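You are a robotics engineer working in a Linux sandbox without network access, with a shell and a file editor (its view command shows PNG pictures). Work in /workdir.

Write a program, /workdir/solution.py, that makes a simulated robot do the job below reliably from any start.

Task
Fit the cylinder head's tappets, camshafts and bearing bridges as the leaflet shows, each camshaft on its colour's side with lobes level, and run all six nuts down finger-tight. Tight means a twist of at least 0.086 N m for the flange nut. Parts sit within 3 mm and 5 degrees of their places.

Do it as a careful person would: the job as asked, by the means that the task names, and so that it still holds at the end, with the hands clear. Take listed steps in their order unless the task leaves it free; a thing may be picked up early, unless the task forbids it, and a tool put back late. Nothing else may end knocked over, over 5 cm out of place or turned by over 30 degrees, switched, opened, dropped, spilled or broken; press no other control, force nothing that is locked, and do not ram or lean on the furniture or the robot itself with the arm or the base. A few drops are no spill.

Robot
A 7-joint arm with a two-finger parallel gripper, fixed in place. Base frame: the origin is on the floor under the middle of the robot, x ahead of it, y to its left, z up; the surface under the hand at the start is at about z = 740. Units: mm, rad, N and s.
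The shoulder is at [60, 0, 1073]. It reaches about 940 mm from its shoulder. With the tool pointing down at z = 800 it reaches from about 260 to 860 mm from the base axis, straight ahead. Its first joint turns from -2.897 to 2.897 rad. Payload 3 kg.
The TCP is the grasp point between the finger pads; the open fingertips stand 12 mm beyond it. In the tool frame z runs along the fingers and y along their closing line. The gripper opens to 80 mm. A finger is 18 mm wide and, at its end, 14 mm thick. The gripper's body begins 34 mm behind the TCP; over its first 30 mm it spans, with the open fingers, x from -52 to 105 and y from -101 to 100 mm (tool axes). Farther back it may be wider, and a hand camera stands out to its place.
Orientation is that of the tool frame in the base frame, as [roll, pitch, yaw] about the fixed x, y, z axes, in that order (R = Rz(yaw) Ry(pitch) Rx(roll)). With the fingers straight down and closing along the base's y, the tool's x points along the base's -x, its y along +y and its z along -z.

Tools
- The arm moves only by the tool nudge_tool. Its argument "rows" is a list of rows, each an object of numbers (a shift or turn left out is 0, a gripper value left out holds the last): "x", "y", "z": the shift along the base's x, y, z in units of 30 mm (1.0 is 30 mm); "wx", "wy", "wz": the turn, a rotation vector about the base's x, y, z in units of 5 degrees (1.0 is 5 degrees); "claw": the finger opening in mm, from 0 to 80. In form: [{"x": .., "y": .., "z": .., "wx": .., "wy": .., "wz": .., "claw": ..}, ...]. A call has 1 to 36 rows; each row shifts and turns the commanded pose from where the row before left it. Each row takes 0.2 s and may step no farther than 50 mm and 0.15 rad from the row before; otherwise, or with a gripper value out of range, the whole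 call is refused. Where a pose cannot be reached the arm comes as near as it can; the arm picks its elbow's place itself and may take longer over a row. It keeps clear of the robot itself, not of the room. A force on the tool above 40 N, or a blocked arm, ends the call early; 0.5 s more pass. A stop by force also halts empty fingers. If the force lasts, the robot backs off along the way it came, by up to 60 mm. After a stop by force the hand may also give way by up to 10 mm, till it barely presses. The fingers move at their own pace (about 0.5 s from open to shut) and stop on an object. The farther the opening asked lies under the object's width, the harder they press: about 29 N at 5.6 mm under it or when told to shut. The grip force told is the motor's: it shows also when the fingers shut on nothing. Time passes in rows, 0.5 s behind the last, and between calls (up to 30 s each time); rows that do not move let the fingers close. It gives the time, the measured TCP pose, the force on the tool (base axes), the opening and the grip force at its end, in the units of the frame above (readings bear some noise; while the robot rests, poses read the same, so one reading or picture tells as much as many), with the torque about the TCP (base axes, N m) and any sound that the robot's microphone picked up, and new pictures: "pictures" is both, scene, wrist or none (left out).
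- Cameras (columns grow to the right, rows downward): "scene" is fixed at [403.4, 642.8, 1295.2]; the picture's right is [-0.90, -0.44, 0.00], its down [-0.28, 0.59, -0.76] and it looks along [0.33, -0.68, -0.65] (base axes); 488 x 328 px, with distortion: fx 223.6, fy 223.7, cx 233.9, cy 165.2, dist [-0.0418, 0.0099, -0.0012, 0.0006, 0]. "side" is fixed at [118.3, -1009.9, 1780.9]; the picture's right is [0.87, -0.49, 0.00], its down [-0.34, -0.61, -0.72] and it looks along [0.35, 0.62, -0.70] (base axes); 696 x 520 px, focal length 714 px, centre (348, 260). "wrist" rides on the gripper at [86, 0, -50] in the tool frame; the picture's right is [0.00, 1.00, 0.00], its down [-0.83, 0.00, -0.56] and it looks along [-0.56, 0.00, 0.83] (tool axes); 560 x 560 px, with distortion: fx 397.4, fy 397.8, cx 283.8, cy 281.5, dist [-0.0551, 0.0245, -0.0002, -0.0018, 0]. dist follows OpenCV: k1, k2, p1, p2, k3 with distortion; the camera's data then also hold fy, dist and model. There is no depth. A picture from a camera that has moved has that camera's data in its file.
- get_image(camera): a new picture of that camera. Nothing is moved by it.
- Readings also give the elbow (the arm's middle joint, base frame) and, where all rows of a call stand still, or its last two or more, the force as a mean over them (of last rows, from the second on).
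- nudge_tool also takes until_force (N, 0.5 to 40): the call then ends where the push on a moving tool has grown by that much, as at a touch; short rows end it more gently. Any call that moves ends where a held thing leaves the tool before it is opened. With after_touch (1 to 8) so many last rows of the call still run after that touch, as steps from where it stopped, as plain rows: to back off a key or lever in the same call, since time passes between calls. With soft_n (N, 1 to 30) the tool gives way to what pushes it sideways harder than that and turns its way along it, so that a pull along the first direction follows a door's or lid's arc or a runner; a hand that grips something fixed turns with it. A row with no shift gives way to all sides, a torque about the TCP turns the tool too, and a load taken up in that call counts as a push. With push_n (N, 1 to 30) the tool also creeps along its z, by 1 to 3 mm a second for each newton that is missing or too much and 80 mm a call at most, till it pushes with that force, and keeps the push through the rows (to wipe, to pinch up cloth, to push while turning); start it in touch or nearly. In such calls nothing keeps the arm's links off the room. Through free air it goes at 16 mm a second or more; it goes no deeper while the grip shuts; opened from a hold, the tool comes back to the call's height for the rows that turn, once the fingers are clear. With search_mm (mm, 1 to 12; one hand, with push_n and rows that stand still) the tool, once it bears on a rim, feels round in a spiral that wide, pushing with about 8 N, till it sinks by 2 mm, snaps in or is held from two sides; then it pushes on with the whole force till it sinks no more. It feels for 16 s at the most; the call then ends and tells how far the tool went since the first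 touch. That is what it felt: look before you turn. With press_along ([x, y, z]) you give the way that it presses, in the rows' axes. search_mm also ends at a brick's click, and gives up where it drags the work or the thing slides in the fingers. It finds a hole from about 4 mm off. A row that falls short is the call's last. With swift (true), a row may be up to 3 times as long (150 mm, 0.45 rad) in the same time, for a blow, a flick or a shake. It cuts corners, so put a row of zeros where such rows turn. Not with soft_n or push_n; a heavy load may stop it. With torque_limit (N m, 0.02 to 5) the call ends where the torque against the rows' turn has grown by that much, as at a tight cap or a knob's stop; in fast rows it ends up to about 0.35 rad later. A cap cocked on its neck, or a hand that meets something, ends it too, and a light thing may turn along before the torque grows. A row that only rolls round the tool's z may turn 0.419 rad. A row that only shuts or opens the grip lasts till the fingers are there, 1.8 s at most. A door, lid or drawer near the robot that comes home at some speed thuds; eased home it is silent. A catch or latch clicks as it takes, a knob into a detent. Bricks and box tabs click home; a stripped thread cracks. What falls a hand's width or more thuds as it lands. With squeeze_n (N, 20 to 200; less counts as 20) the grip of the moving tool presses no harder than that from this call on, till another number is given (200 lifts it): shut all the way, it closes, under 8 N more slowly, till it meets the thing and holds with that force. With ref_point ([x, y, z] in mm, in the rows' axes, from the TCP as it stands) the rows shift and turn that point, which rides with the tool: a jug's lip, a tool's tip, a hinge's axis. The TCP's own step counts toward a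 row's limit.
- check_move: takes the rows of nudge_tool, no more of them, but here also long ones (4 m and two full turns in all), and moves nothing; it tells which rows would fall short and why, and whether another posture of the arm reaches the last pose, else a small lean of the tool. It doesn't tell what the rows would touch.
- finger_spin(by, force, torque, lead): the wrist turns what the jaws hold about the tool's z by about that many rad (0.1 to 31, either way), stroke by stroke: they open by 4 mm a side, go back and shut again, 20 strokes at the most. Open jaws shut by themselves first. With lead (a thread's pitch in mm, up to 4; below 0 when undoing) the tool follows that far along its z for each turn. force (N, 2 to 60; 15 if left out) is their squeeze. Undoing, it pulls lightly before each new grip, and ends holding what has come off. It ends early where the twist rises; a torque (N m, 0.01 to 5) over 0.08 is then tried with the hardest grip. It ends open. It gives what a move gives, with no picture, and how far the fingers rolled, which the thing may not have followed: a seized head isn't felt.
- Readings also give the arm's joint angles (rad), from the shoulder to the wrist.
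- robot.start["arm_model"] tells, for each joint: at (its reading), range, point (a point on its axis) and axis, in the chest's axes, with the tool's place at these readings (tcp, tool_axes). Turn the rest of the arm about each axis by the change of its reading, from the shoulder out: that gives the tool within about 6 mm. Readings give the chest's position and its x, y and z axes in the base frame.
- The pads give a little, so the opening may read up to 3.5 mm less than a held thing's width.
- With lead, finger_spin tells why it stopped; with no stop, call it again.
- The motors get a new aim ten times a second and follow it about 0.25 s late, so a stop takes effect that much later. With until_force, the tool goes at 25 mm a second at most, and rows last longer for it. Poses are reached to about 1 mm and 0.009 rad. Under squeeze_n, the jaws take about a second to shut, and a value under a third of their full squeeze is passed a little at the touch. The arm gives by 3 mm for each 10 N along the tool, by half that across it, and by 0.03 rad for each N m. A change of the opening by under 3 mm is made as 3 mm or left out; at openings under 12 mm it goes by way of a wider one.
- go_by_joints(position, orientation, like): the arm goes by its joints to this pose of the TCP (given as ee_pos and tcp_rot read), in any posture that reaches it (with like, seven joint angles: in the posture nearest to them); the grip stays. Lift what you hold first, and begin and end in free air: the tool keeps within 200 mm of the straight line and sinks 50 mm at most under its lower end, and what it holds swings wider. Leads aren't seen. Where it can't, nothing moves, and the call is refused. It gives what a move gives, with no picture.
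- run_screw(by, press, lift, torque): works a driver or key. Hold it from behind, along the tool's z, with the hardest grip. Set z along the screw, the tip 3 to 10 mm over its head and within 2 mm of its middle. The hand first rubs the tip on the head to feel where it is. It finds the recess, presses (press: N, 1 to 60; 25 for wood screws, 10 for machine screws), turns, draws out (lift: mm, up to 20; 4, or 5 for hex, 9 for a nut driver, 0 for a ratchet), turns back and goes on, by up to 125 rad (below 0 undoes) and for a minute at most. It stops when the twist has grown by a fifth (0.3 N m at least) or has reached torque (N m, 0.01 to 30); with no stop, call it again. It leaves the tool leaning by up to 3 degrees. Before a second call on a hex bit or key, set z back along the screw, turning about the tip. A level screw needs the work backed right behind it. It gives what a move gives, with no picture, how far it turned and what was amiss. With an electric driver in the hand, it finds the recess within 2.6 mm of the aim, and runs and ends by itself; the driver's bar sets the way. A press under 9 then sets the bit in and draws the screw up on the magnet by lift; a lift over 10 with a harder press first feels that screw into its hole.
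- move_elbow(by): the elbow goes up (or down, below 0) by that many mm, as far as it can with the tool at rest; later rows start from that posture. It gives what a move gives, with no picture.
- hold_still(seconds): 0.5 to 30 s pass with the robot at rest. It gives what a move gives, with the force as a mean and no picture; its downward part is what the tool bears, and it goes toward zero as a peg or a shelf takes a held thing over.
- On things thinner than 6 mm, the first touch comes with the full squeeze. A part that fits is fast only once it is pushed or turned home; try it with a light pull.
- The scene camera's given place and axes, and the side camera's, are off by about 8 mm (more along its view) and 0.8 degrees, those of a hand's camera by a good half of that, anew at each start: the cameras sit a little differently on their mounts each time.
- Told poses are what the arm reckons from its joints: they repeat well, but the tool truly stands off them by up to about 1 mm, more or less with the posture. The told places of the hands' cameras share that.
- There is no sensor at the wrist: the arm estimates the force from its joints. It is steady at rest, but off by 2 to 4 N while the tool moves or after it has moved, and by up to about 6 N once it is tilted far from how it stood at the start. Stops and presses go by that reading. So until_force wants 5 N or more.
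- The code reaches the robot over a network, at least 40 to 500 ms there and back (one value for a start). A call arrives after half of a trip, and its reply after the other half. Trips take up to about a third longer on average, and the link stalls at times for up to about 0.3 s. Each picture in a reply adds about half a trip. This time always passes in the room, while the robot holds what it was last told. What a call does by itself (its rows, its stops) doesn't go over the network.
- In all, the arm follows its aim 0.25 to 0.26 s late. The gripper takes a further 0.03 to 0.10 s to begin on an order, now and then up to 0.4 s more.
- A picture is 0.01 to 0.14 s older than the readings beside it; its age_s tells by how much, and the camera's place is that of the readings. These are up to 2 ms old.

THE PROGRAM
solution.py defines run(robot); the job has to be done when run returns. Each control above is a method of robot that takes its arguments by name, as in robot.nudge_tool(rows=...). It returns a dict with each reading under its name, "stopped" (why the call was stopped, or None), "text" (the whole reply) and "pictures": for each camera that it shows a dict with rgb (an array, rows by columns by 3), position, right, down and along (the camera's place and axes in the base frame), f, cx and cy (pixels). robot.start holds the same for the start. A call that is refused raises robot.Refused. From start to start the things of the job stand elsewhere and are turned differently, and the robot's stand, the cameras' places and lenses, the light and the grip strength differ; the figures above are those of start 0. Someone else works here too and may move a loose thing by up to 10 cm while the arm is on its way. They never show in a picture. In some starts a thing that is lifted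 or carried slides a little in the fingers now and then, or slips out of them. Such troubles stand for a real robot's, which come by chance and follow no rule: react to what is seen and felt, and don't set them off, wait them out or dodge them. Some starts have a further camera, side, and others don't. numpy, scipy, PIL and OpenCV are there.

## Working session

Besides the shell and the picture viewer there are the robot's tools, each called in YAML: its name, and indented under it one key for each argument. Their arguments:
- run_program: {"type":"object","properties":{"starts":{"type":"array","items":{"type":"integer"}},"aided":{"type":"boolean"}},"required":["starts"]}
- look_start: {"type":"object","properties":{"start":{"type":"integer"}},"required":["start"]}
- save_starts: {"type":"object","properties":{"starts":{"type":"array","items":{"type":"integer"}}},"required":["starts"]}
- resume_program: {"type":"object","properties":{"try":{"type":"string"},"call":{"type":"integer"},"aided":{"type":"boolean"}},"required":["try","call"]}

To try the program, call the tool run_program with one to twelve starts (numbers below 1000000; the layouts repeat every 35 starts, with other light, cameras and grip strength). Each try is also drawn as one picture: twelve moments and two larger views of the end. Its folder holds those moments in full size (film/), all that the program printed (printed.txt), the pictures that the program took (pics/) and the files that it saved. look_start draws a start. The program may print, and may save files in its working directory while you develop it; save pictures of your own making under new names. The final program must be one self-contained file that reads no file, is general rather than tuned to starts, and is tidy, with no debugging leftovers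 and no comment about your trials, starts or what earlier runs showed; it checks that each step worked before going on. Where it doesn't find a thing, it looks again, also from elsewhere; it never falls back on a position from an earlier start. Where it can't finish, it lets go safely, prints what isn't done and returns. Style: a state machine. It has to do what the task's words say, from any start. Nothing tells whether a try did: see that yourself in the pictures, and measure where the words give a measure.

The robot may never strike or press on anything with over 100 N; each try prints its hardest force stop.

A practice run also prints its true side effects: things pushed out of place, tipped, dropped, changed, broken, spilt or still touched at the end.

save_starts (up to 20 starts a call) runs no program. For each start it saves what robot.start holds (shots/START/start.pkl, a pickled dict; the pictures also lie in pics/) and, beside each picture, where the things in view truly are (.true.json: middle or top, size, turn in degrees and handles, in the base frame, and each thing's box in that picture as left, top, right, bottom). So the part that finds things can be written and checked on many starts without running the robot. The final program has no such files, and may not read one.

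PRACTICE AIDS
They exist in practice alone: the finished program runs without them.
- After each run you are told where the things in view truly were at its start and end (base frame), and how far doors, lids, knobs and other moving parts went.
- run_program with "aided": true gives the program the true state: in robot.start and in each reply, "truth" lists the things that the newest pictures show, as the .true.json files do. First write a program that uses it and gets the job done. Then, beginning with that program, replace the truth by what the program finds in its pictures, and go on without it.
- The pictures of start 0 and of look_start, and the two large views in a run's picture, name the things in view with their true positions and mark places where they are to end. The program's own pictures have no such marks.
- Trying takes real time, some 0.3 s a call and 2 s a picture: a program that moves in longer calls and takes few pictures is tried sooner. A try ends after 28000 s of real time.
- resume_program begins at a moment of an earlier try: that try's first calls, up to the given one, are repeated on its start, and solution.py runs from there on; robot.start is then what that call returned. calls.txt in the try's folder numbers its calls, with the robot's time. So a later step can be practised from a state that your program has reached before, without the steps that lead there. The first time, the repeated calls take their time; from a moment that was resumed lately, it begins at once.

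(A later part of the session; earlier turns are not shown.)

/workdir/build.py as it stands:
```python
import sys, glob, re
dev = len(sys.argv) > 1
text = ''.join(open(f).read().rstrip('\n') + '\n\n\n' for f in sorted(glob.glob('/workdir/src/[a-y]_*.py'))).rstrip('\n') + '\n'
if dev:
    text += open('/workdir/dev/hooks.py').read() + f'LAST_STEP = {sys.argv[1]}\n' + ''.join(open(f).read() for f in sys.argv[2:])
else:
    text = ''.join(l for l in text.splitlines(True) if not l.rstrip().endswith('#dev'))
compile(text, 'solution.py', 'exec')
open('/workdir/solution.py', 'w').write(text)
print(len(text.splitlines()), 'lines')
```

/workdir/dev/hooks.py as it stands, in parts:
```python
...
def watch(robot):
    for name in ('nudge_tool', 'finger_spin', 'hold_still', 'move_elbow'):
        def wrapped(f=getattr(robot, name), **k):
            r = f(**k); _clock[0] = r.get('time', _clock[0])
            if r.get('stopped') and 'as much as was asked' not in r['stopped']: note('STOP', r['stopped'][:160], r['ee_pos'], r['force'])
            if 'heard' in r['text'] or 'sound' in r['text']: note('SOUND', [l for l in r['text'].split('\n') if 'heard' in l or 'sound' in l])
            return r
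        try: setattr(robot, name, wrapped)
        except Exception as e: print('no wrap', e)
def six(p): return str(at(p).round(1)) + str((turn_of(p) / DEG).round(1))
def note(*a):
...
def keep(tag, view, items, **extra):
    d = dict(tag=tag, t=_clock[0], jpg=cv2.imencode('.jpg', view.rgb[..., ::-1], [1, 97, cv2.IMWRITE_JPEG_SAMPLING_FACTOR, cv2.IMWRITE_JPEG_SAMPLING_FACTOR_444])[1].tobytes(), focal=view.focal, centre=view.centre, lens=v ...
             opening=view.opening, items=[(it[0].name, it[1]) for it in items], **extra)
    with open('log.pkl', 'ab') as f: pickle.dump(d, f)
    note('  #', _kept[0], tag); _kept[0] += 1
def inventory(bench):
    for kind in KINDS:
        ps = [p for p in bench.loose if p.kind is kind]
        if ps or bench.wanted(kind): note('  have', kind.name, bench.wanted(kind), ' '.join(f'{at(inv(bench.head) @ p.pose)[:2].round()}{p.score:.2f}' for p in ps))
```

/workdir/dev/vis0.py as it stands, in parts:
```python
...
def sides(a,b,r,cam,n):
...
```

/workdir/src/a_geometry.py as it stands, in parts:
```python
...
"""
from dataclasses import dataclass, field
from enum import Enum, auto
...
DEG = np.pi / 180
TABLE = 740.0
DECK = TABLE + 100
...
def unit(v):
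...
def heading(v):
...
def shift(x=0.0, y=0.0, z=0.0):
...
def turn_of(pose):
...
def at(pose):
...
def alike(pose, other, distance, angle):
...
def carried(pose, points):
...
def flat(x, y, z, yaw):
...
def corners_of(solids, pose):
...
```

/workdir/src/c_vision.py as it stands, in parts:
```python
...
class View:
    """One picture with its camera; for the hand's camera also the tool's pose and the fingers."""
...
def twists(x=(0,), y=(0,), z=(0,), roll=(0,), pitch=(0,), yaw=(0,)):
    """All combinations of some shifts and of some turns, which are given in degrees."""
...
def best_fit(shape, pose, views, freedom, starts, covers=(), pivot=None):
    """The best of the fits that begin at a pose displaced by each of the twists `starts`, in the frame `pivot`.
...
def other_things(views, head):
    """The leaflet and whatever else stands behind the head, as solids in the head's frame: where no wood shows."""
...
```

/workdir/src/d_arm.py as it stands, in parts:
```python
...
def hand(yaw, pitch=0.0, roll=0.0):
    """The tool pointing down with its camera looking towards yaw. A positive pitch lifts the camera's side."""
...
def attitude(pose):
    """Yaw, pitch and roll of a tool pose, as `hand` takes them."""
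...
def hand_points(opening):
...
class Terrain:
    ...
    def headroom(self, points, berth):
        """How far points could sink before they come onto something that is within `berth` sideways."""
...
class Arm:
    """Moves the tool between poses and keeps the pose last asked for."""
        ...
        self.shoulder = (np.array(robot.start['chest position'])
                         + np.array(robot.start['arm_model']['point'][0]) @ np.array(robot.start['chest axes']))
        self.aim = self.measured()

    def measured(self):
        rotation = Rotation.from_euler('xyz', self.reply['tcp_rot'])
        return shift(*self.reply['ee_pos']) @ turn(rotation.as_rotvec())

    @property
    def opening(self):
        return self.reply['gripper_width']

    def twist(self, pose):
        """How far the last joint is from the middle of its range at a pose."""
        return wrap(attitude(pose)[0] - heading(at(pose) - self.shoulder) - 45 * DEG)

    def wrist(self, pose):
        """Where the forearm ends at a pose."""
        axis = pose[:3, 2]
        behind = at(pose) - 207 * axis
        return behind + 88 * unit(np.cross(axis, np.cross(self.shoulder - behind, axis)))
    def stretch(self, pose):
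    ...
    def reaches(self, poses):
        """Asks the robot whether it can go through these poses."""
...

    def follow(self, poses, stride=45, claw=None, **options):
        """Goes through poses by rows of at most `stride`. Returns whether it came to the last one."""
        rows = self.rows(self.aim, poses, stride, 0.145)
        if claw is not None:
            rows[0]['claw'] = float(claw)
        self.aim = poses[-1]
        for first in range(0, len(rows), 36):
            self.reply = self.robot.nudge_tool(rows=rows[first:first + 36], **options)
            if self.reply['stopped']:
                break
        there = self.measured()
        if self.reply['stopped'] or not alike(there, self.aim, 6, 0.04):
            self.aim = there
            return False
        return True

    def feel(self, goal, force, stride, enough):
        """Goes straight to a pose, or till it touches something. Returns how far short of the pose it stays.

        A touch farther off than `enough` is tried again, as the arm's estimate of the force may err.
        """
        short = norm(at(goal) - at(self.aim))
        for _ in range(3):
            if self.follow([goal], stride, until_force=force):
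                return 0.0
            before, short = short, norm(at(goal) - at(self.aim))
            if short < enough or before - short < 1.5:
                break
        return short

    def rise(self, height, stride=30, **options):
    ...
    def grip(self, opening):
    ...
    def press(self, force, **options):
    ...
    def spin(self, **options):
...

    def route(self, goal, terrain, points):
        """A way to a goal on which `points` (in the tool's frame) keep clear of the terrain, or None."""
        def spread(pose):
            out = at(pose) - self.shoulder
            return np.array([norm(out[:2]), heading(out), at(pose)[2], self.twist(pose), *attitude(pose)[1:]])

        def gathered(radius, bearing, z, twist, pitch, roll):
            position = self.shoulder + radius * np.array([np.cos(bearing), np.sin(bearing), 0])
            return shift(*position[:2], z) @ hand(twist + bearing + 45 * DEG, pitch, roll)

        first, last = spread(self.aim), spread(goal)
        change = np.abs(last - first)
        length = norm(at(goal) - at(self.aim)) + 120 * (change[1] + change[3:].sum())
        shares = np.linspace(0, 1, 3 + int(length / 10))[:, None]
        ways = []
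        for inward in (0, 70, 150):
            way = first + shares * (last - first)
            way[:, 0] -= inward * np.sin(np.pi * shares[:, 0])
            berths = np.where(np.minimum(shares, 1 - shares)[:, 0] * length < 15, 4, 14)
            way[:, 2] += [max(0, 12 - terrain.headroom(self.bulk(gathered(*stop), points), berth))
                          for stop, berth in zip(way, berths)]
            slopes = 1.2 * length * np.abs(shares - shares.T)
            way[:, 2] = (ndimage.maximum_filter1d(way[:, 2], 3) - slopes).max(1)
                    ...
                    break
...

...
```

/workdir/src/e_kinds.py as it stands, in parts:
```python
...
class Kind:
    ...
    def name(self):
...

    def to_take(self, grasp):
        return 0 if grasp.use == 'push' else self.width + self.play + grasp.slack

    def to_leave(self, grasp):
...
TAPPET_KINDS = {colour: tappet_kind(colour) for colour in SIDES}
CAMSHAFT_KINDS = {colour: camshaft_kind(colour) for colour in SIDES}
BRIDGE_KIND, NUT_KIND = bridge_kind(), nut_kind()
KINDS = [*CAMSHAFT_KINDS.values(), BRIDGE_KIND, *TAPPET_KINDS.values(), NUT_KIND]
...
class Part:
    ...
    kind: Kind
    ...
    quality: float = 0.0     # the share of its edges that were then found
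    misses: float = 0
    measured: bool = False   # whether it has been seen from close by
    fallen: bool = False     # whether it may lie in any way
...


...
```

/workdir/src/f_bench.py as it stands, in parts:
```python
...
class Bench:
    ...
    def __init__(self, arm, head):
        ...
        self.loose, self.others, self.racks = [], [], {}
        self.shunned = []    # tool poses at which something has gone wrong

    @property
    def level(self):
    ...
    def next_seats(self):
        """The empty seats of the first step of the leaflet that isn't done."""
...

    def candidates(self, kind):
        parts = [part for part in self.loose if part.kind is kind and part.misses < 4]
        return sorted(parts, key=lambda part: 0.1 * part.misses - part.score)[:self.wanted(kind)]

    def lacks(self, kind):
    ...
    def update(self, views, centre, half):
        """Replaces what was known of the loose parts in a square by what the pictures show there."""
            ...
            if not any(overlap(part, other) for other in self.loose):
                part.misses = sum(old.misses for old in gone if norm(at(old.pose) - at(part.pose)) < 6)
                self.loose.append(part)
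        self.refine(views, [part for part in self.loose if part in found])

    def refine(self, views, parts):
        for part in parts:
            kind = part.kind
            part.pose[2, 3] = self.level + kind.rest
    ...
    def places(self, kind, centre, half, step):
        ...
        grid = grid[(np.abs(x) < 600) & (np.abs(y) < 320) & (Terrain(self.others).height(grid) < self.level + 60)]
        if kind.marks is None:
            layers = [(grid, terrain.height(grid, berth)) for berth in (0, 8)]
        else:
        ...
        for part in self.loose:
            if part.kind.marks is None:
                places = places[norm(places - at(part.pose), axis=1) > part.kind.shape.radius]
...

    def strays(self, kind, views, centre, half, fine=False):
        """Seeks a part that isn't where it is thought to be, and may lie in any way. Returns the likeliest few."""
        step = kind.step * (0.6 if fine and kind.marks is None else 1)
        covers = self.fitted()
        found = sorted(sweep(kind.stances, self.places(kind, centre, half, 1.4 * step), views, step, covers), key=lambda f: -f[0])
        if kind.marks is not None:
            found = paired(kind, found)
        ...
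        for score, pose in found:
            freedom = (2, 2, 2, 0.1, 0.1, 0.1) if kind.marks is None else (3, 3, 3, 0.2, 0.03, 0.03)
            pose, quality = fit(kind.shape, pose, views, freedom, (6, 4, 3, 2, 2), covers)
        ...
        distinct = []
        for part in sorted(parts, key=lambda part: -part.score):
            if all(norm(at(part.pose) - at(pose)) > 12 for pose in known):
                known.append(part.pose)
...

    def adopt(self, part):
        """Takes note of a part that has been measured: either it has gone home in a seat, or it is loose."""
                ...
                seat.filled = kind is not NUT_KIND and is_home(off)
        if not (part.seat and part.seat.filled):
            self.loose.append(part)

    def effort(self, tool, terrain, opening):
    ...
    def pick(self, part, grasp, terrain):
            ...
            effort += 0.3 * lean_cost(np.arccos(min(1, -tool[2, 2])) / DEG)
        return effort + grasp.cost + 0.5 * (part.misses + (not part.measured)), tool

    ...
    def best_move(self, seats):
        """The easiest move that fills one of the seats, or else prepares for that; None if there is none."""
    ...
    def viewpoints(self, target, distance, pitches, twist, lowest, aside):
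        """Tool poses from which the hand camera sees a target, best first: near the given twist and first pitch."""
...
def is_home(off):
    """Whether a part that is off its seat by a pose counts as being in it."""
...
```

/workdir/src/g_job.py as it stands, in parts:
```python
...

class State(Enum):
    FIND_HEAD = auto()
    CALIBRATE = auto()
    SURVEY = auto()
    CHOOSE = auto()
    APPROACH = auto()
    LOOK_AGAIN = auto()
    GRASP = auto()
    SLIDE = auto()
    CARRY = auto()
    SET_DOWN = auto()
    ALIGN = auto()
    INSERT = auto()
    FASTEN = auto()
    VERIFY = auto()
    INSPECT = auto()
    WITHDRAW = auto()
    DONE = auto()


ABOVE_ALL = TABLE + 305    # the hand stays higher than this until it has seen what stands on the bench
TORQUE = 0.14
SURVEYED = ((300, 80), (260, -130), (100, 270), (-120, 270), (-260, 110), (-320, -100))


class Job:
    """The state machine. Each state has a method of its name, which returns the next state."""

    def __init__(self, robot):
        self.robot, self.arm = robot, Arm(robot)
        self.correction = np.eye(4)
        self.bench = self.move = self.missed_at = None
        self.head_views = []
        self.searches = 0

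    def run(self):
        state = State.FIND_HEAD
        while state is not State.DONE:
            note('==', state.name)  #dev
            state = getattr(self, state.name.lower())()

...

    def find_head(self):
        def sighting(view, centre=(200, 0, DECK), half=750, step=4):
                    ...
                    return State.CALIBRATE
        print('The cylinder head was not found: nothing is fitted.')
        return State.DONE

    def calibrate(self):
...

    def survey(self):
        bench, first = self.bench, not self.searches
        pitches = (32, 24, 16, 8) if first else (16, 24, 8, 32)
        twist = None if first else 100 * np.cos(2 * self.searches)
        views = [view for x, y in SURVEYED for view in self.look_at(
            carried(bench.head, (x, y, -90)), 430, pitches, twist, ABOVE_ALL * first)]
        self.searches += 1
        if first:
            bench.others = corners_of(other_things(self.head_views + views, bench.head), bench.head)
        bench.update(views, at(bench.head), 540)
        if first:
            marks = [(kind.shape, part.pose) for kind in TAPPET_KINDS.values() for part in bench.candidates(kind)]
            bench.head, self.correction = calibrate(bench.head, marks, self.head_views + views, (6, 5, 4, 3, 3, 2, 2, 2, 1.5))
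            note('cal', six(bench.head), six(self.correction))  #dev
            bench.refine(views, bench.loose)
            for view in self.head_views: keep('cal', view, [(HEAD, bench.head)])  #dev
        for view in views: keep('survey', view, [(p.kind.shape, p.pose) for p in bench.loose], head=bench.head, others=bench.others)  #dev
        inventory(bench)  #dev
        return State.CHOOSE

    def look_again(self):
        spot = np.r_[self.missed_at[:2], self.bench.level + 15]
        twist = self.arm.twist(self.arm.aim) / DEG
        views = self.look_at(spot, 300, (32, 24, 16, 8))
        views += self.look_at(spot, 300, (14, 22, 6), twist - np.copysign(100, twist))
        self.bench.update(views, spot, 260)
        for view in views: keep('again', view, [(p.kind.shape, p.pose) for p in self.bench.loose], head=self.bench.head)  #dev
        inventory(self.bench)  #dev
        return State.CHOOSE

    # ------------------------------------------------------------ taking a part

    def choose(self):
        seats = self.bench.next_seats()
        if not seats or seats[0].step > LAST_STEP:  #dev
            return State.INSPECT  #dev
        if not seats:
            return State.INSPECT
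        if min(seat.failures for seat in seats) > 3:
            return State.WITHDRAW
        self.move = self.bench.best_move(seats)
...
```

```bash
cd /workdir && python3 - <<'E'
p='src/g_job.py'; s=open(p).read()
head=s[:s.index('class State(Enum):')]
body='''class State(Enum):
    FIND_HEAD = auto()
    CALIBRATE = auto()
    SURVEY = auto()
    CHOOSE = auto()
    APPROACH = auto()
    GRASP = auto()
    SLIDE = auto()
    CARRY = auto()
    SET_DOWN = auto()
    ALIGN = auto()
    INSERT = auto()
    FASTEN = auto()
    VERIFY = auto()
    PUT_BACK = auto()
    LOOK_AGAIN = auto()
    SEARCH = auto()
    EXAMINE = auto()
    INSPECT = auto()
    WITHDRAW = auto()
    DONE = auto()


ABOVE_ALL = TABLE + 305    # the hand stays higher than this until it has seen what stands on the bench
TORQUE, THREAD = 0.14, 1.25
SURVEYED = ((300, 80), (260, -130), (100, 270), (-120, 270), (-260, 110), (-320, -100))


class Job:
    """The state machine. Each state has a method of its name, which returns the next state."""

    def __init__(self, robot):
        self.robot, self.arm = robot, Arm(robot)
        self.correction = np.eye(4)
        self.bench = self.move = None
        self.head_views = []
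        self.leads = []                      # where a fallen part may lie
        self.searches = self.setbacks = 0    # since a part was last fitted

    def run(self):
        state = State.FIND_HEAD
        while state is not State.DONE:
            note('==', state.name)  #dev
            try:
                state = getattr(self, state.name.lower())()
            except self.robot.Refused as refusal:
                print(f'The robot refused a call: {refusal}')
                self.arm.aim = self.arm.measured()
                state = State.DONE if state is State.WITHDRAW else State.WITHDRAW

    # ------------------------------------------------------------ seeing and moving

    def look(self):
        return View(self.robot.get_image(camera='wrist')['pictures']['wrist'], self.arm.opening, self.correction)

    def holds(self):
        return self.arm.reply['gripper_force'] > 5 and self.arm.opening > 9

    def travel(self, goal, opening=None, then=()):
        """Takes the hand, and what it holds, to a pose from which it can go on through the poses `then`."""
        arm, terrain = self.arm, self.bench.terrain()
        points = hand_points(round(max(arm.opening, opening or 0)))
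        if self.holds():
            points = np.r_[points, carried(self.move.held, self.move.part.kind.shape.skin)]
        elif arm.skewed():
            arm.square_up(terrain, points)
            note('squared', arm.reply['joint angles'])  #dev
        way = arm.route(goal, terrain, points)
        if way is None or not arm.reaches(way + list(then)):
            note('no way', way is None, at(goal), np.array(attitude(goal)) / DEG, arm.stretch(goal), arm.twist(goal), arm.reply['joint angles'])  #dev
            return False
        return arm.follow(way, claw=opening)

    def look_at(self, target, distance, pitches, twist=None, lowest=0.0, aside=0.0):
        """A list with one picture of a target, or an empty one if the arm can't get there."""
        twist = self.arm.twist(self.arm.aim) if twist is None else twist * DEG
        for tool in self.bench.viewpoints(target, distance, pitches, twist, lowest, aside)[:12:2]:
            if self.travel(tool, 80):
                return [self.look()]
        return []

    def look_round(self, target, distance, pitches, lowest):
        """Pictures of a target from three sides."""
        nearest = np.copysign(115, self.arm.twist(self.arm.aim))
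        return [view for twist in (nearest, 0, -nearest) for view in self.look_at(target, distance, pitches, twist, lowest)]

    def measure_held(self, view):
        """Finds how the part sits in the fingers, if the picture shows that well."""
        move, kind = self.move, self.move.part.kind
        starts = twists(x=(0, -3, 3), z=(0, -3, 3, 7), pitch=(0, -7, 7, -14, 14) if kind.long else (0,))
        pose, quality = best_fit(kind.shape, view.tool @ move.held, [view], kind.sway, starts, pivot=view.tool)
        note('held', kind.name, f'q{quality:.2f}', six(inv(view.tool) @ pose @ move.grasp.tool), 'w', self.arm.opening)  #dev
        keep('held', view, [(kind.shape, pose)], prior=view.tool @ move.held)  #dev
        if quality > kind.sure and not move.grasp.slack:
            move.held = inv(view.tool) @ pose

    def head_in(self, view, covers):
        """The head's pose as a picture shows it. This takes out the arm's error in its present posture."""
        head = self.bench.head
        pose, quality = fit(HEAD, head, [view], (1, 1, 0.7, 0, 0, 0.002), CLOSING_IN, covers + self.bench.fitted()[1:])
        note('head', f'q{quality:.2f}', six(inv(head) @ pose))  #dev
        return pose if quality > 0.3 and alike(pose, head, 3.5, 0.02) else head

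    def gap(self):
        """How high the tool is over where it has the part in its place."""
        return at(self.arm.measured())[2] - at(self.move.place)[2]

    def let_go(self):
        move = self.move
        self.arm.grip(move.part.kind.to_leave(move.grasp))
        self.arm.rise(move.part.kind.peek, 15)

    def lost(self):
        """The part is no longer in the fingers, and it isn't known how it lies."""
        part = self.move.part
        part.pose, part.fallen = self.arm.aim @ self.move.held, True
        note('LOST', part.kind.name, at(inv(self.bench.head) @ part.pose))  #dev
        return State.LOOK_AGAIN

    def missed(self):
        """The part wasn't seen or gripped as expected."""
        part = self.move.part
        part.fallen |= self.bench.misses(part) > 0
        self.bench.missed.append((part.kind, at(part.pose)))
        note('MISSED', part.kind.name, at(inv(self.bench.head) @ part.pose))  #dev
        return State.LOOK_AGAIN

    def fitted(self):
        self.move.seat.filled = True
        self.searches = self.setbacks = 0
        return State.CHOOSE

    # ------------------------------------------------------------ finding the things

'''
a=s.index('    def find_head(self):'); b=s.index('    def survey(self):')
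body+=s[a:b].replace("""        print('The cylinder head was not found: nothing is fitted.')
        return State.DONE""","""        print('The cylinder head was not found.')
        return State.WITHDRAW""")
body+='''    def survey(self):
        bench = self.bench
        views = [view for x, y in SURVEYED
                 for view in self.look_at(carried(bench.head, (x, y, -90)), 430, (32, 24, 16, 8), None, ABOVE_ALL)]
        bench.others = corners_of(other_things(self.head_views + views, bench.head), bench.head)
        bench.update(views, at(bench.head), 540)
        marks = [(kind.shape, part.pose) for kind in TAPPET_KINDS.values() for part in bench.candidates(kind)]
        bench.head, self.correction = calibrate(bench.head, marks, self.head_views + views, (6, 5, 4, 3, 3, 2, 2, 2, 1.5))
        note('cal', six(bench.head), six(self.correction))  #dev
        bench.refine(views, bench.loose)
        for view in self.head_views: keep('cal', view, [(HEAD, bench.head)])  #dev
        for view in views: keep('survey', view, [(p.kind.shape, p.pose) for p in bench.loose], head=bench.head, others=bench.others)  #dev
        inventory(bench)  #dev
        return State.CHOOSE

    # ------------------------------------------------------------ taking a part

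    def choose(self):
        seats = self.bench.next_seats()
        if not seats or seats[0].step > LAST_STEP:  #dev
            return State.INSPECT  #dev
        if not seats:
            return State.INSPECT
        seats = [seat for seat in seats if seat.failures < 6]
        if not seats or self.setbacks > 14:
            return State.WITHDRAW
        self.move = self.bench.best_move(seats)
        if self.move is None:
            return State.SEARCH if self.searches < 3 else State.WITHDRAW
        m = self.move; note('move', m.part.kind.name, at(inv(self.bench.head) @ m.part.pose), m.grasp.use, f'c{m.cost:.1f}', np.array(attitude(m.pick)) / DEG, '->', at(m.seat.pose) if m.seat else f'aside {m.grasp.tilt} {at(inv(self.bench.head) @ m.goal)}', np.array(attitude(inv(self.bench.head) @ m.place)) / DEG)  #dev
        return State.APPROACH

    def approach(self):
        move, bench = self.move, self.bench
        part, kind = move.part, move.part.kind
        if not self.travel(shift(z=kind.peek) @ move.pick, kind.to_take(move.grasp), [move.pick]):
            bench.shunned.append(move.pick)
            self.setbacks += 0.5
            return State.LOOK_AGAIN if self.arm.reply['stopped'] else State.CHOOSE
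        view = self.look()
        starts = twists(x=(0, -3, 3), y=(0, -3, 3), yaw=(0, 20, -20) if kind is NUT_KIND and not part.fallen else (0,))
        if part.fallen:
            pivot, freedom = shift(*at(part.pose)), (2, 2, 0.5, 0.01, 0.01, 0.03)
        else:
            pivot, freedom = part.pose, (3, 3, 0.7, 0.04 * (kind in CAMSHAFT_KINDS.values()), 0, kind.slew)
        pose, quality = best_fit(kind.shape, part.pose, [view], freedom, starts, bench.fitted(), pivot)
        note('peek', f'q{quality:.2f}', six(inv(part.pose) @ pose))  #dev
        keep('peek', view, [(kind.shape, pose)], prior=part.pose)  #dev
        if quality < kind.sure:
            return self.missed()
        as_planned = part.measured or alike(pose, part.pose, 3, 4 * DEG)
        move.pick = pose @ inv(part.pose) @ move.pick
        part.pose, part.measured = pose, True
        return State.GRASP if as_planned else State.CHOOSE

    def grasp(self):
        move, arm = self.move, self.arm
        part, kind = move.part, move.part.kind
        over = shift(z=kind.peek) @ move.pick
        arm.follow([over])
        short = arm.feel(move.pick, 8, 5, 2.5)
        note('down', short, six(inv(move.pick) @ arm.measured()))  #dev
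        if short < 2.5:
            if move.grasp.use == 'push':
                return State.SLIDE
            arm.grip(0)
            note('grip', arm.opening, arm.reply['gripper_force'])  #dev
            if self.holds() and abs(arm.opening - kind.width) < 2.5 + move.grasp.slack:
                self.bench.loose.remove(part)
                move.held = shift(*at(inv(arm.measured()) @ move.pick) * (1, 0, 1)) @ move.held
                if kind is NUT_KIND and part.seat:
                    return State.FASTEN
                return State.SLIDE if move.grasp.use == 'drag' else State.CARRY
            arm.grip(kind.to_take(move.grasp))
        arm.follow([over], 15)
        self.bench.shunned.append(move.pick)
        return self.missed()

    def slide(self):
        move, arm = self.move, self.arm
        arm.feel(move.place, 12, 5, 10)
        move.part.pose = arm.aim @ move.held
        if move.grasp.use == 'push':
            arm.follow([shift(*4 * unit(at(move.pick) - at(move.place))) @ arm.aim])
        self.let_go()
        return State.LOOK_AGAIN

    def carry(self):
        move, arm, kind = self.move, self.arm, self.move.part.kind
        arm.rise(kind.peek - 15, 10)
        if not self.holds():
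            return self.lost()
        self.measure_held(self.look())
        goal = move.goal @ inv(move.held)
        arrived = self.travel(shift(z=kind.entry + 7 if move.seat else 20) @ goal, then=[goal])
        if not self.holds():
            return self.lost()
        if not arrived:
            self.bench.shunned.append(move.place)
            return State.PUT_BACK
        return State.ALIGN if move.seat else State.SET_DOWN

    def set_down(self):
        move, arm, part = self.move, self.arm, self.move.part
        self.measure_held(self.look())
        place = move.goal @ inv(move.held)
        arm.follow([shift(z=20) @ place], 15)
        if self.holds():
            arm.feel(shift(z=-2) @ place, 6, 2, 5)
        note('set down', six(inv(place) @ arm.measured()), arm.reply['force'])  #dev
        if not self.holds():
            return self.lost()
        self.let_go()
        self.setbacks += 1
        part.pose, part.measured = move.goal, False
        if part.fallen:
            self.leads = [part]
            return State.EXAMINE
        self.bench.loose.append(part)
        return State.CHOOSE

    # ------------------------------------------------------------ fitting it

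    def align(self):
        move, arm, kind = self.move, self.arm, self.move.part.kind
        for _ in range(4):
            view = self.look()
            self.measure_held(view)
            head = self.head_in(view, [(kind.shape, view.tool @ move.held)])
            move.place = head @ inv(self.bench.head) @ move.goal @ inv(move.held)
            wanted = shift(z=kind.entry + 7) @ move.place
            error = wanted @ inv(view.tool)
            aside = norm((carried(error, at(view.tool @ move.held)) - at(view.tool @ move.held))[:2])
            note('align', six(inv(view.tool) @ wanted), aside)  #dev
            keep('align', view, [(HEAD, head), (kind.shape, view.tool @ move.held)], head=self.bench.head)  #dev
            move.bias = arm.aim @ inv(view.tool)
            if aside < 0.6 and norm(turn_of(error)) < 0.012:
                break
            arm.follow([move.bias @ wanted], 10)
            if not self.holds():
                return self.lost()
        return State.INSERT

    def insert(self):
        move, arm, kind = self.move, self.arm, self.move.part.kind
        arm.feel(shift(z=kind.drop or -2) @ move.bias @ move.place, kind.push, 2, 4.5)
        note('insert', 'gap', self.gap(), six(inv(move.place) @ arm.measured()), arm.reply['force'])  #dev
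        if self.gap() > kind.lodged and self.holds():
            arm.press(8, search_mm=3)
            note('search', 'gap', self.gap(), six(inv(move.place) @ arm.measured()), arm.reply['stopped'])  #dev
        if self.gap() > kind.lodged and self.holds():
            keep('stuck', self.look(), [])  #dev
            move.seat.failures += 1
            arm.follow([shift(z=kind.entry + 7) @ move.place], 10)
            if not self.holds():
                return self.lost()
            return State.ALIGN if move.seat.failures % 3 else State.PUT_BACK
        if kind is NUT_KIND:
            return State.FASTEN if self.holds() else self.lost()
        self.let_go()
        return State.VERIFY

    def fasten(self):
        move, arm = self.move, self.arm
        for _ in range(5):
            arm.spin(by=31, force=20, torque=TORQUE, lead=THREAD)
            note('spin', 'gap', self.gap(), six(inv(move.place) @ arm.measured())[:22], arm.reply['text'].split('chest axes')[1].split('\\n', 1)[1].replace('\\n', ' '))  #dev
            if arm.reply['stopped']:
                break
        twisted_tight = 'twist' in (arm.reply['stopped'] or '')
        if twisted_tight and self.gap() < 3:
            arm.rise(NUT_KIND.peek, 15)
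            keep('spun', self.look(), [])  #dev
            return self.fitted()
        move.seat.failures += 1
        if twisted_tight:    # it has jammed before it is down, and has to come off again
            arm.spin(by=-31, force=20, lead=-THREAD)
            note('undo', 'gap', self.gap(), arm.opening, arm.reply['stopped'])  #dev
        if self.holds():
            arm.rise(NUT_KIND.entry, 10)
        return State.ALIGN if self.holds() else self.lost()

    def verify(self):
        move, bench, kind = self.move, self.bench, self.move.part.kind
        view = self.look()
        seated = self.head_in(view, [(kind.shape, move.goal)]) @ inv(bench.head) @ move.goal
        pose, quality = best_fit(kind.shape, seated, [view], kind.rattle, twists(z=(0, 3, 6)), bench.fitted())
        note('verify', f'q{quality:.2f}', six(inv(seated) @ pose))  #dev
        keep('verify', view, [(kind.shape, pose, bench.fitted())], prior=seated)  #dev
        if quality > kind.sure and is_home(inv(seated) @ pose):
            return self.fitted()
        move.seat.failures += 1
        return self.lost()

    # ------------------------------------------------------------ when a part isn't where it should be

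    def put_back(self):
        move, part = self.move, self.move.part
        move.seat, move.goal, part.fallen = None, move.pick @ inv(move.grasp.tool), True
        if not self.travel(shift(z=20) @ move.goal @ inv(move.held)):
            now = self.arm.aim @ move.held
            move.goal = shift(z=-self.bench.terrain().headroom(carried(now, part.kind.shape.skin), 0)) @ now
        return State.SET_DOWN if self.holds() else self.lost()

    def look_again(self):
        bench, part, kind = self.bench, self.move.part, self.move.part.kind
        self.setbacks += 1
        spot = np.r_[at(part.pose)[:2], bench.level + 15]
        lowest = DECK + 60 + kind.shape.radius
        if part.fallen:
            self.arm.grip(max(self.arm.opening, kind.width + 6))
            self.arm.rise(max(0.0, lowest + 20 - at(self.arm.aim)[2]), 20)
        views = self.look_round(spot, 300 + 1.3 * kind.shape.radius, (24, 16, 32, 8), lowest)
        known = bench.loose = [other for other in bench.loose if other is not part]
        bench.update(views, spot, 260)
        if part.fallen:    # what has newly turned up of its kind may lie in any way
            bench.loose = [new for new in bench.loose
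                           if new.kind is not kind or any(norm(at(new.pose) - at(old.pose)) < 8 for old in known)]
        self.leads = bench.strays(kind, views, spot, 220) if part.fallen or bench.lacks(kind) else []
        for view in views: keep('again', view, [(p.kind.shape, p.pose) for p in bench.loose + self.leads[:1]], **snapshot(self, kind, spot))  #dev
        inventory(bench, self.leads)  #dev
        return State.EXAMINE if part.fallen or self.leads else State.CHOOSE

    def search(self):
        bench = self.bench
        self.searches += 1
        twist = 100 * np.cos(2 * self.searches)
        views = [view for x, y in SURVEYED + ((0, -170), (0, 0))
                 for view in self.look_at(carried(bench.head, (x, 0.8 * y, -90)), 430, (16, 24, 8, 32), twist, ABOVE_ALL)]
        bench.update(views, at(bench.head), 540)
        kinds = dict.fromkeys(seat.kind for seat in bench.next_seats())
        self.leads = [lead for kind in kinds if bench.lacks(kind) for lead in bench.strays(kind, views, at(bench.head), 480)]
        for view in views: keep('search', view, [(p.kind.shape, p.pose) for p in bench.loose + self.leads[:1]], **snapshot(self, list(kinds)[0], at(bench.head)))  #dev
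        inventory(bench, self.leads)  #dev
        return State.EXAMINE

    def examine(self):
        if not self.leads:
            return State.CHOOSE if self.searches else State.SEARCH
        bench, lead = self.bench, self.leads.pop(0)
        kind, radius = lead.kind, lead.kind.shape.radius
        bench.loose.append(lead)
        views = self.look_round(at(lead.pose), 150 + 1.1 * radius, (4, 14, 24, 34), (DECK + 60 + radius / 2) * kind.long)
        bench.loose.remove(lead)
        found = bench.strays(kind, views, at(lead.pose), 25 + radius, fine=True)
        note('examined', ' | '.join(f'q{p.quality:.2f} s{p.score:.2f} {at(inv(bench.head) @ p.pose)} t{np.arccos(p.pose[2, 2]) / DEG:.0f}' for p in found))  #dev
        for view in views: keep('examine', view, [(p.kind.shape, p.pose) for p in found[:1]], **snapshot(self, kind, at(lead.pose)))  #dev
        if not found or found[0].quality < kind.sure:
            bench.missed.append((kind, at(lead.pose)))
            return State.EXAMINE
        bench.adopt(found[0])
        return State.CHOOSE

    # ------------------------------------------------------------ the end

    def inspect(self):
        bench = self.bench
        views = [view for twist in (-60, 60) for view in self.look_at(at(bench.head), 270, (16, 24, 8), twist)]
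        for view in views: keep('inspect', view, bench.fitted(), head=bench.head)  #dev
        for seat in bench.seats:
            if views and seat.filled and seat.kind not in TAPPET_KINDS.values():
                kind, seated = seat.kind, bench.head @ seat.pose
                starts = twists(yaw=(0, 20, -20) if kind is NUT_KIND else (0,))
                pose, quality = best_fit(kind.shape, seated, views, kind.rattle, starts, bench.fitted(but=seat))
                note('inspect', kind.name, f'q{quality:.2f}', six(inv(seated) @ pose))  #dev
                seat.filled = quality < kind.sure or is_home(inv(seated) @ pose)
        return State.WITHDRAW

    def withdraw(self):
        arm = self.arm
        if self.holds():
            arm.feel(shift(z=TABLE - at(arm.aim)[2]) @ arm.aim, 8, 5, 0)
            self.let_go()
        arm.rise(max(0.0, ABOVE_ALL + 30 - at(arm.aim)[2]))
        for seat in self.bench.seats:
            if not seat.filled:
                print(f'Not done: the {seat.kind.name} at {at(seat.pose)[:2]} mm from the middle of the head.')
        return State.DONE


def run(robot):
    watch(robot)  #dev
    Job(robot).run()
'''
open(p,'w').write(head+body)

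p='src/d_arm.py'; s=open(p).read()
s=s.replace("def follow(self, poses, stride=45,","def follow(self, poses, stride=30,")
s=s.replace("""            if short < enough or before - short < 1.5:
                break""","""            if short < enough or before - short < 1.5 or 'left the tool' in (self.reply['stopped'] or ''):
                break""")
s=s.replace('''    def route(self, goal''','''    def skewed(self):
        """Whether the elbow has drifted so far to one side that it hampers the arm."""
        return abs(self.reply['joint angles'][2]) > 1.0

    def square_up(self, terrain, points):
        """Goes up into free air, and there brings the elbow back over the line from the shoulder to the hand."""
        bearing = heading(at(self.aim) - self.shoulder)
        free = flat(*self.shoulder[:2], TABLE + 450, bearing) @ shift(450) @ hand(45 * DEG)
        way = self.route(free, terrain, points)
        if way and self.follow(way):
            posture = [float(bearing), 0.0, 0.0, 2.0, 0.0, 1.1, self.reply['joint angles'][6]]
            with suppress(self.robot.Refused):
                self.reply = self.robot.go_by_joints(
                    position=self.reply['ee_pos'], orientation=self.reply['tcp_rot'], like=posture)
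                self.aim = self.measured()

    def route(self, goal''')
open(p,'w').write(s)
p='src/a_geometry.py'; s=open(p).read()
s=s.replace("from dataclasses import","from contextlib import suppress\nfrom dataclasses import"); open(p,'w').write(s)

p='src/e_kinds.py'; s=open(p).read()
s=s.replace("    misses: float = 0\n","")
s=s.replace('''    def to_take(self''','''    @property
    def long(self):
        return self.marks is not None

    def to_take(self''')
open(p,'w').write(s)

p='src/f_bench.py'; s=open(p).read()
s=s.replace("""        self.shunned = []    # tool poses at which something has gone wrong
""","""        self.shunned = []    # tool poses at which something has gone wrong
        self.missed = []     # (kind, place) where a part wasn't seen or gripped as expected
""")
s=s.replace("""    def candidates(self, kind):
        parts = [part for part in self.loose if part.kind is kind and part.misses < 4]
        return sorted(parts, key=lambda part: 0.1 * part.misses - part.score)[:self.wanted(kind)]
""","""    def misses(self, part):
        return sum(kind is part.kind and norm(place - at(part.pose)) < 10 for kind, place in self.missed)

    def likeliest(self, parts):
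        return sorted((part for part in parts if self.misses(part) < 5), key=lambda part: 0.25 * self.misses(part) - part.score)

    def candidates(self, kind):
        return self.likeliest(part for part in self.loose if part.kind is kind)[:self.wanted(kind)]
""")
s=s.replace("""                part.misses = sum(old.misses for old in gone if norm(at(old.pose) - at(part.pose)) < 6)
""","")
s=s.replace("""        self.refine(views, [part for part in self.loose if part in found])
""","""        self.refine(views, [part for part in self.loose if part in found])
        for kind in CAMSHAFT_KINDS.values():
            for part in self.candidates(kind):
                self.racks.setdefault(kind, part.pose)
""")
s=s.replace("if kind.marks is None:\n            layers","if not kind.long:\n            layers").replace("if part.kind.marks is None:","if not part.kind.long:")
s=s.replace("(0.6 if fine and kind.marks is None else 1)","(0.6 if fine and not kind.long else 1)").replace("if kind.marks is not None:","if kind.long:")
s=s.replace("(2, 2, 2, 0.1, 0.1, 0.1) if kind.marks is None else (3, 3, 3, 0.2, 0.03, 0.03)","(3, 3, 3, 0.2, 0.03, 0.03) if kind.long else (2, 2, 2, 0.1, 0.1, 0.1)")
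s=s.replace("for part in sorted(parts, key=lambda part: -part.score):\n            if all(norm","for part in self.likeliest(parts):\n            if all(norm")
s=s.replace("0.5 * (part.misses + (not part.measured))","0.5 * (self.misses(part) + (not part.measured))")
s=s.replace("""        if not (part.seat and part.seat.filled):
            self.loose.append(part)
""","""        upright = flat(*at(part.pose)[:2], self.level + kind.rest, heading(part.pose[:, 0]))
        if alike(part.pose, upright, 2, 3 * DEG if kind.long else 8 * DEG):
            part.pose, part.fallen = upright, False
        if not (part.seat and part.seat.filled):
            self.loose.append(part)
""")
open(p,'w').write(s)

p='dev/hooks.py'; s=open(p).read()
s=s[:s.index('def inventory')]+'''def snapshot(job, kind, spot):
    b = job.bench
    return dict(head=b.head, kind=kind.name, spot=spot, filled=[s.filled for s in b.seats], racks={k.name: p for k, p in b.racks.items()},
                loose=[(p.kind.name, p.pose, p.score, p.fallen) for p in b.loose], aim=job.arm.aim)
def inventory(bench, leads=None):
    for kind in KINDS:
        ps = [p for p in bench.loose if p.kind is kind]
        if (ps or bench.wanted(kind)) and (leads is None or len(ps) != bench.wanted(kind)): note('  have', kind.name, bench.wanted(kind), ' '.join(f'{at(inv(bench.head) @ p.pose)[:2].round()}{p.score:.2f}' for p in ps))
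    if leads is not None: note('  leads', ' | '.join(f'q{p.quality:.2f} s{p.score:.2f} {at(inv(bench.head) @ p.pose).round()} t{np.arccos(p.pose[2, 2]) / DEG:.0f}' for p in leads))
'''
s=s.replace("for name in ('nudge_tool', 'finger_spin', 'hold_still', 'move_elbow'):","for name in ('nudge_tool', 'finger_spin', 'hold_still', 'go_by_joints'):")
s=s.replace("        try: setattr(robot, name, wrapped)","        try: setattr(robot, name, wrapped)")
s=s.replace("def six(p)","""    def image(f=robot.get_image, **k):
        r = f(**k); _truth[0] = r.get('truth'); return r
    robot.get_image = image
_truth = [None]
def six(p)""").replace("opening=view.opening, items","truth=getattr(view, 'truth', None), opening=view.opening, items")
s+='''_look = Job.look
def _look2(self):
    v = _look(self); v.truth = _truth[0]; return v
Job.look = _look2
'''
open(p,'w').write(s)
E
grep -n "misses\|marks is" src/*.py | cut -c1-150; grep -h "6\.8\]" runs/009*/notes.txt runs/010*/notes.txt | grep verify; grep -l "q0.41 \[ 0.  -0.   6.8" runs/*/notes.txt; python3 build.py && python3 build.py 6
```

```text
src/e_kinds.py:46:        return self.marks is not None
src/f_bench.py:27:    def misses(self, part):
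src/f_bench.py:31:        return sorted((part for part in parts if self.misses(part) < 5), key=lambda part: 0.25 * self.misses(part) - part.score)
src/f_bench.py:159:        return effort + grasp.cost + 0.5 * (self.misses(part) + (not part.measured)), tool
src/g_job.py:125:        part.fallen |= self.bench.misses(part) > 0
287 verify q0.41 [ 0.  -0.   6.8][ 0.1 -1.1  0. ]
runs/009_start13/notes.txt
1829 lines
1913 lines
```

```bash
cd /workdir && cat > dev/x_drop2.py <<'E'

DROP = {'tappet': 0.6, 'camshaft': 0.8, 'bridge': 0.8, 'nut': 0.7}
class Dropper(Job):
    def __init__(self, robot):
        super().__init__(robot); self.rng = np.random.default_rng(int(abs(robot.start['ee_pos'][1]) * 10) + SEED); self.done = set()
    def carry(self):
        move, arm, kind = self.move, self.arm, self.move.part.kind
        key = (kind.name, self.bench.wanted(kind))
        if not move.seat or key in self.done: return super().carry()
        self.done.add(key)
        if self.rng.uniform() > DROP[kind.name.split()[-1]]: return super().carry()
        arm.rise(kind.peek - 15, 10)
        if not self.holds(): return self.lost()
        goal = shift(z=kind.entry + 7) @ move.goal @ inv(move.held)
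        points = np.r_[hand_points(round(arm.opening)), carried(move.held, kind.shape.skin)]
        way = arm.route(goal, self.bench.terrain(), points)
        rows = arm.rows(arm.aim, way, 30, 0.145)
        n = int(self.rng.uniform(0.0, 0.8) ** 2 * len(rows))
        rows = rows[:n + 3]; rows[n]['claw'] = kind.width + 12.0
        for i in range(0, len(rows), 36): arm.reply = self.robot.nudge_tool(rows=rows[i:i + 36])
        arm.aim = arm.measured()
        note('DROP', kind.name)
        return self.lost()
    def fasten(self):
        if QUICK:
            self.arm.spin(by=7, force=20, torque=TORQUE, lead=THREAD); self.arm.rise(40, 15); return self.fitted()
        return super().fasten()
    def choose(self):
        s = super().choose()
        if s is State.WITHDRAW:
            note('GIVEUP', [(x.kind.name, x.failures) for x in self.bench.next_seats()], self.setbacks, self.searches)
            for seat in self.bench.next_seats(): seat.filled = True
            self.searches = self.setbacks = 0
            return State.CHOOSE
        return s
def run(robot):
    watch(robot)
    Dropper(robot).run()
SEED, QUICK = 0, True
E
python3 build.py 6 dev/x_drop2.py; nproc; free -m; (timeout 550 python3 dev/t_plan.py 0 1 2 3 4 5 6 7 8 9 10 11 12 13 14 15 16 17 > /tmp/p1.txt 2>&1 &  timeout 550 python3 dev/t_plan.py 18 19 20 21 22 23 24 25 26 27 28 29 30 31 32 33 34 > /tmp/p2.txt 2>&1; wait); cat /tmp/p1.txt /tmp/p2.txt | cut -c1-200
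```

```text
1952 lines
2
               total        used        free      shared  buff/cache   available
Mem:            3984         300        3763          13          89        3683
Swap:              0           0           0
5 2 nut[ 127. -108.] c11.8 p-31 r-0 y0 ASIDE aside
6 2 bridge[-165. -103.] c10.3 p-0 r-0 y-62 ASIDE drag
8 2 nut[135. -73.] c12.5 p-31 r0 y0 ASIDE aside
13 2 nut[149. -38.] c12.1 p-22 r-0 y-0 ASIDE aside
14 2 bridge[-184. -109.] c10.3 p-0 r-0 y-62 ASIDE drag; STUCK nut [array([110., -77.])]
17 2 nut[152. -38.] c10.9 p-22 r-0 y0 ASIDE aside
19 3 bridge[-147.  -33.] c13.7 p-22 r-0 y-72 ASIDE drag
21 2 nut[135. -74.] c13.9 p-31 r0 y-0 ASIDE aside
23 2 bridge[-159. -107.] c11.1 p-0 r-0 y-72 ASIDE drag; nut[147. -31.] c12.1 p-31 r0 y-0 ASIDE aside
24 3 red tappet[-145.   55.] c12.2 p-27 r-0 y0 
27 2 bridge[-140.  -33.] c17.1 p-30 r0 y-100 ASIDE push
28 2 bridge[-145.  -14.] c15.9 p-30 r-0 y-100 ASIDE push
30 3 bridge[-141.  -81.] c15.4 p-22 r0 y-72 ASIDE drag
31 3 bridge[-143. -100.] c10.6 p-0 r0 y-72 ASIDE drag; nut[ 328. -166.] c10.3 p31 r-0 y0 ASIDE aside
34 2 nut[149. -19.] c11.4 p-31 r0 y0 ASIDE aside
```

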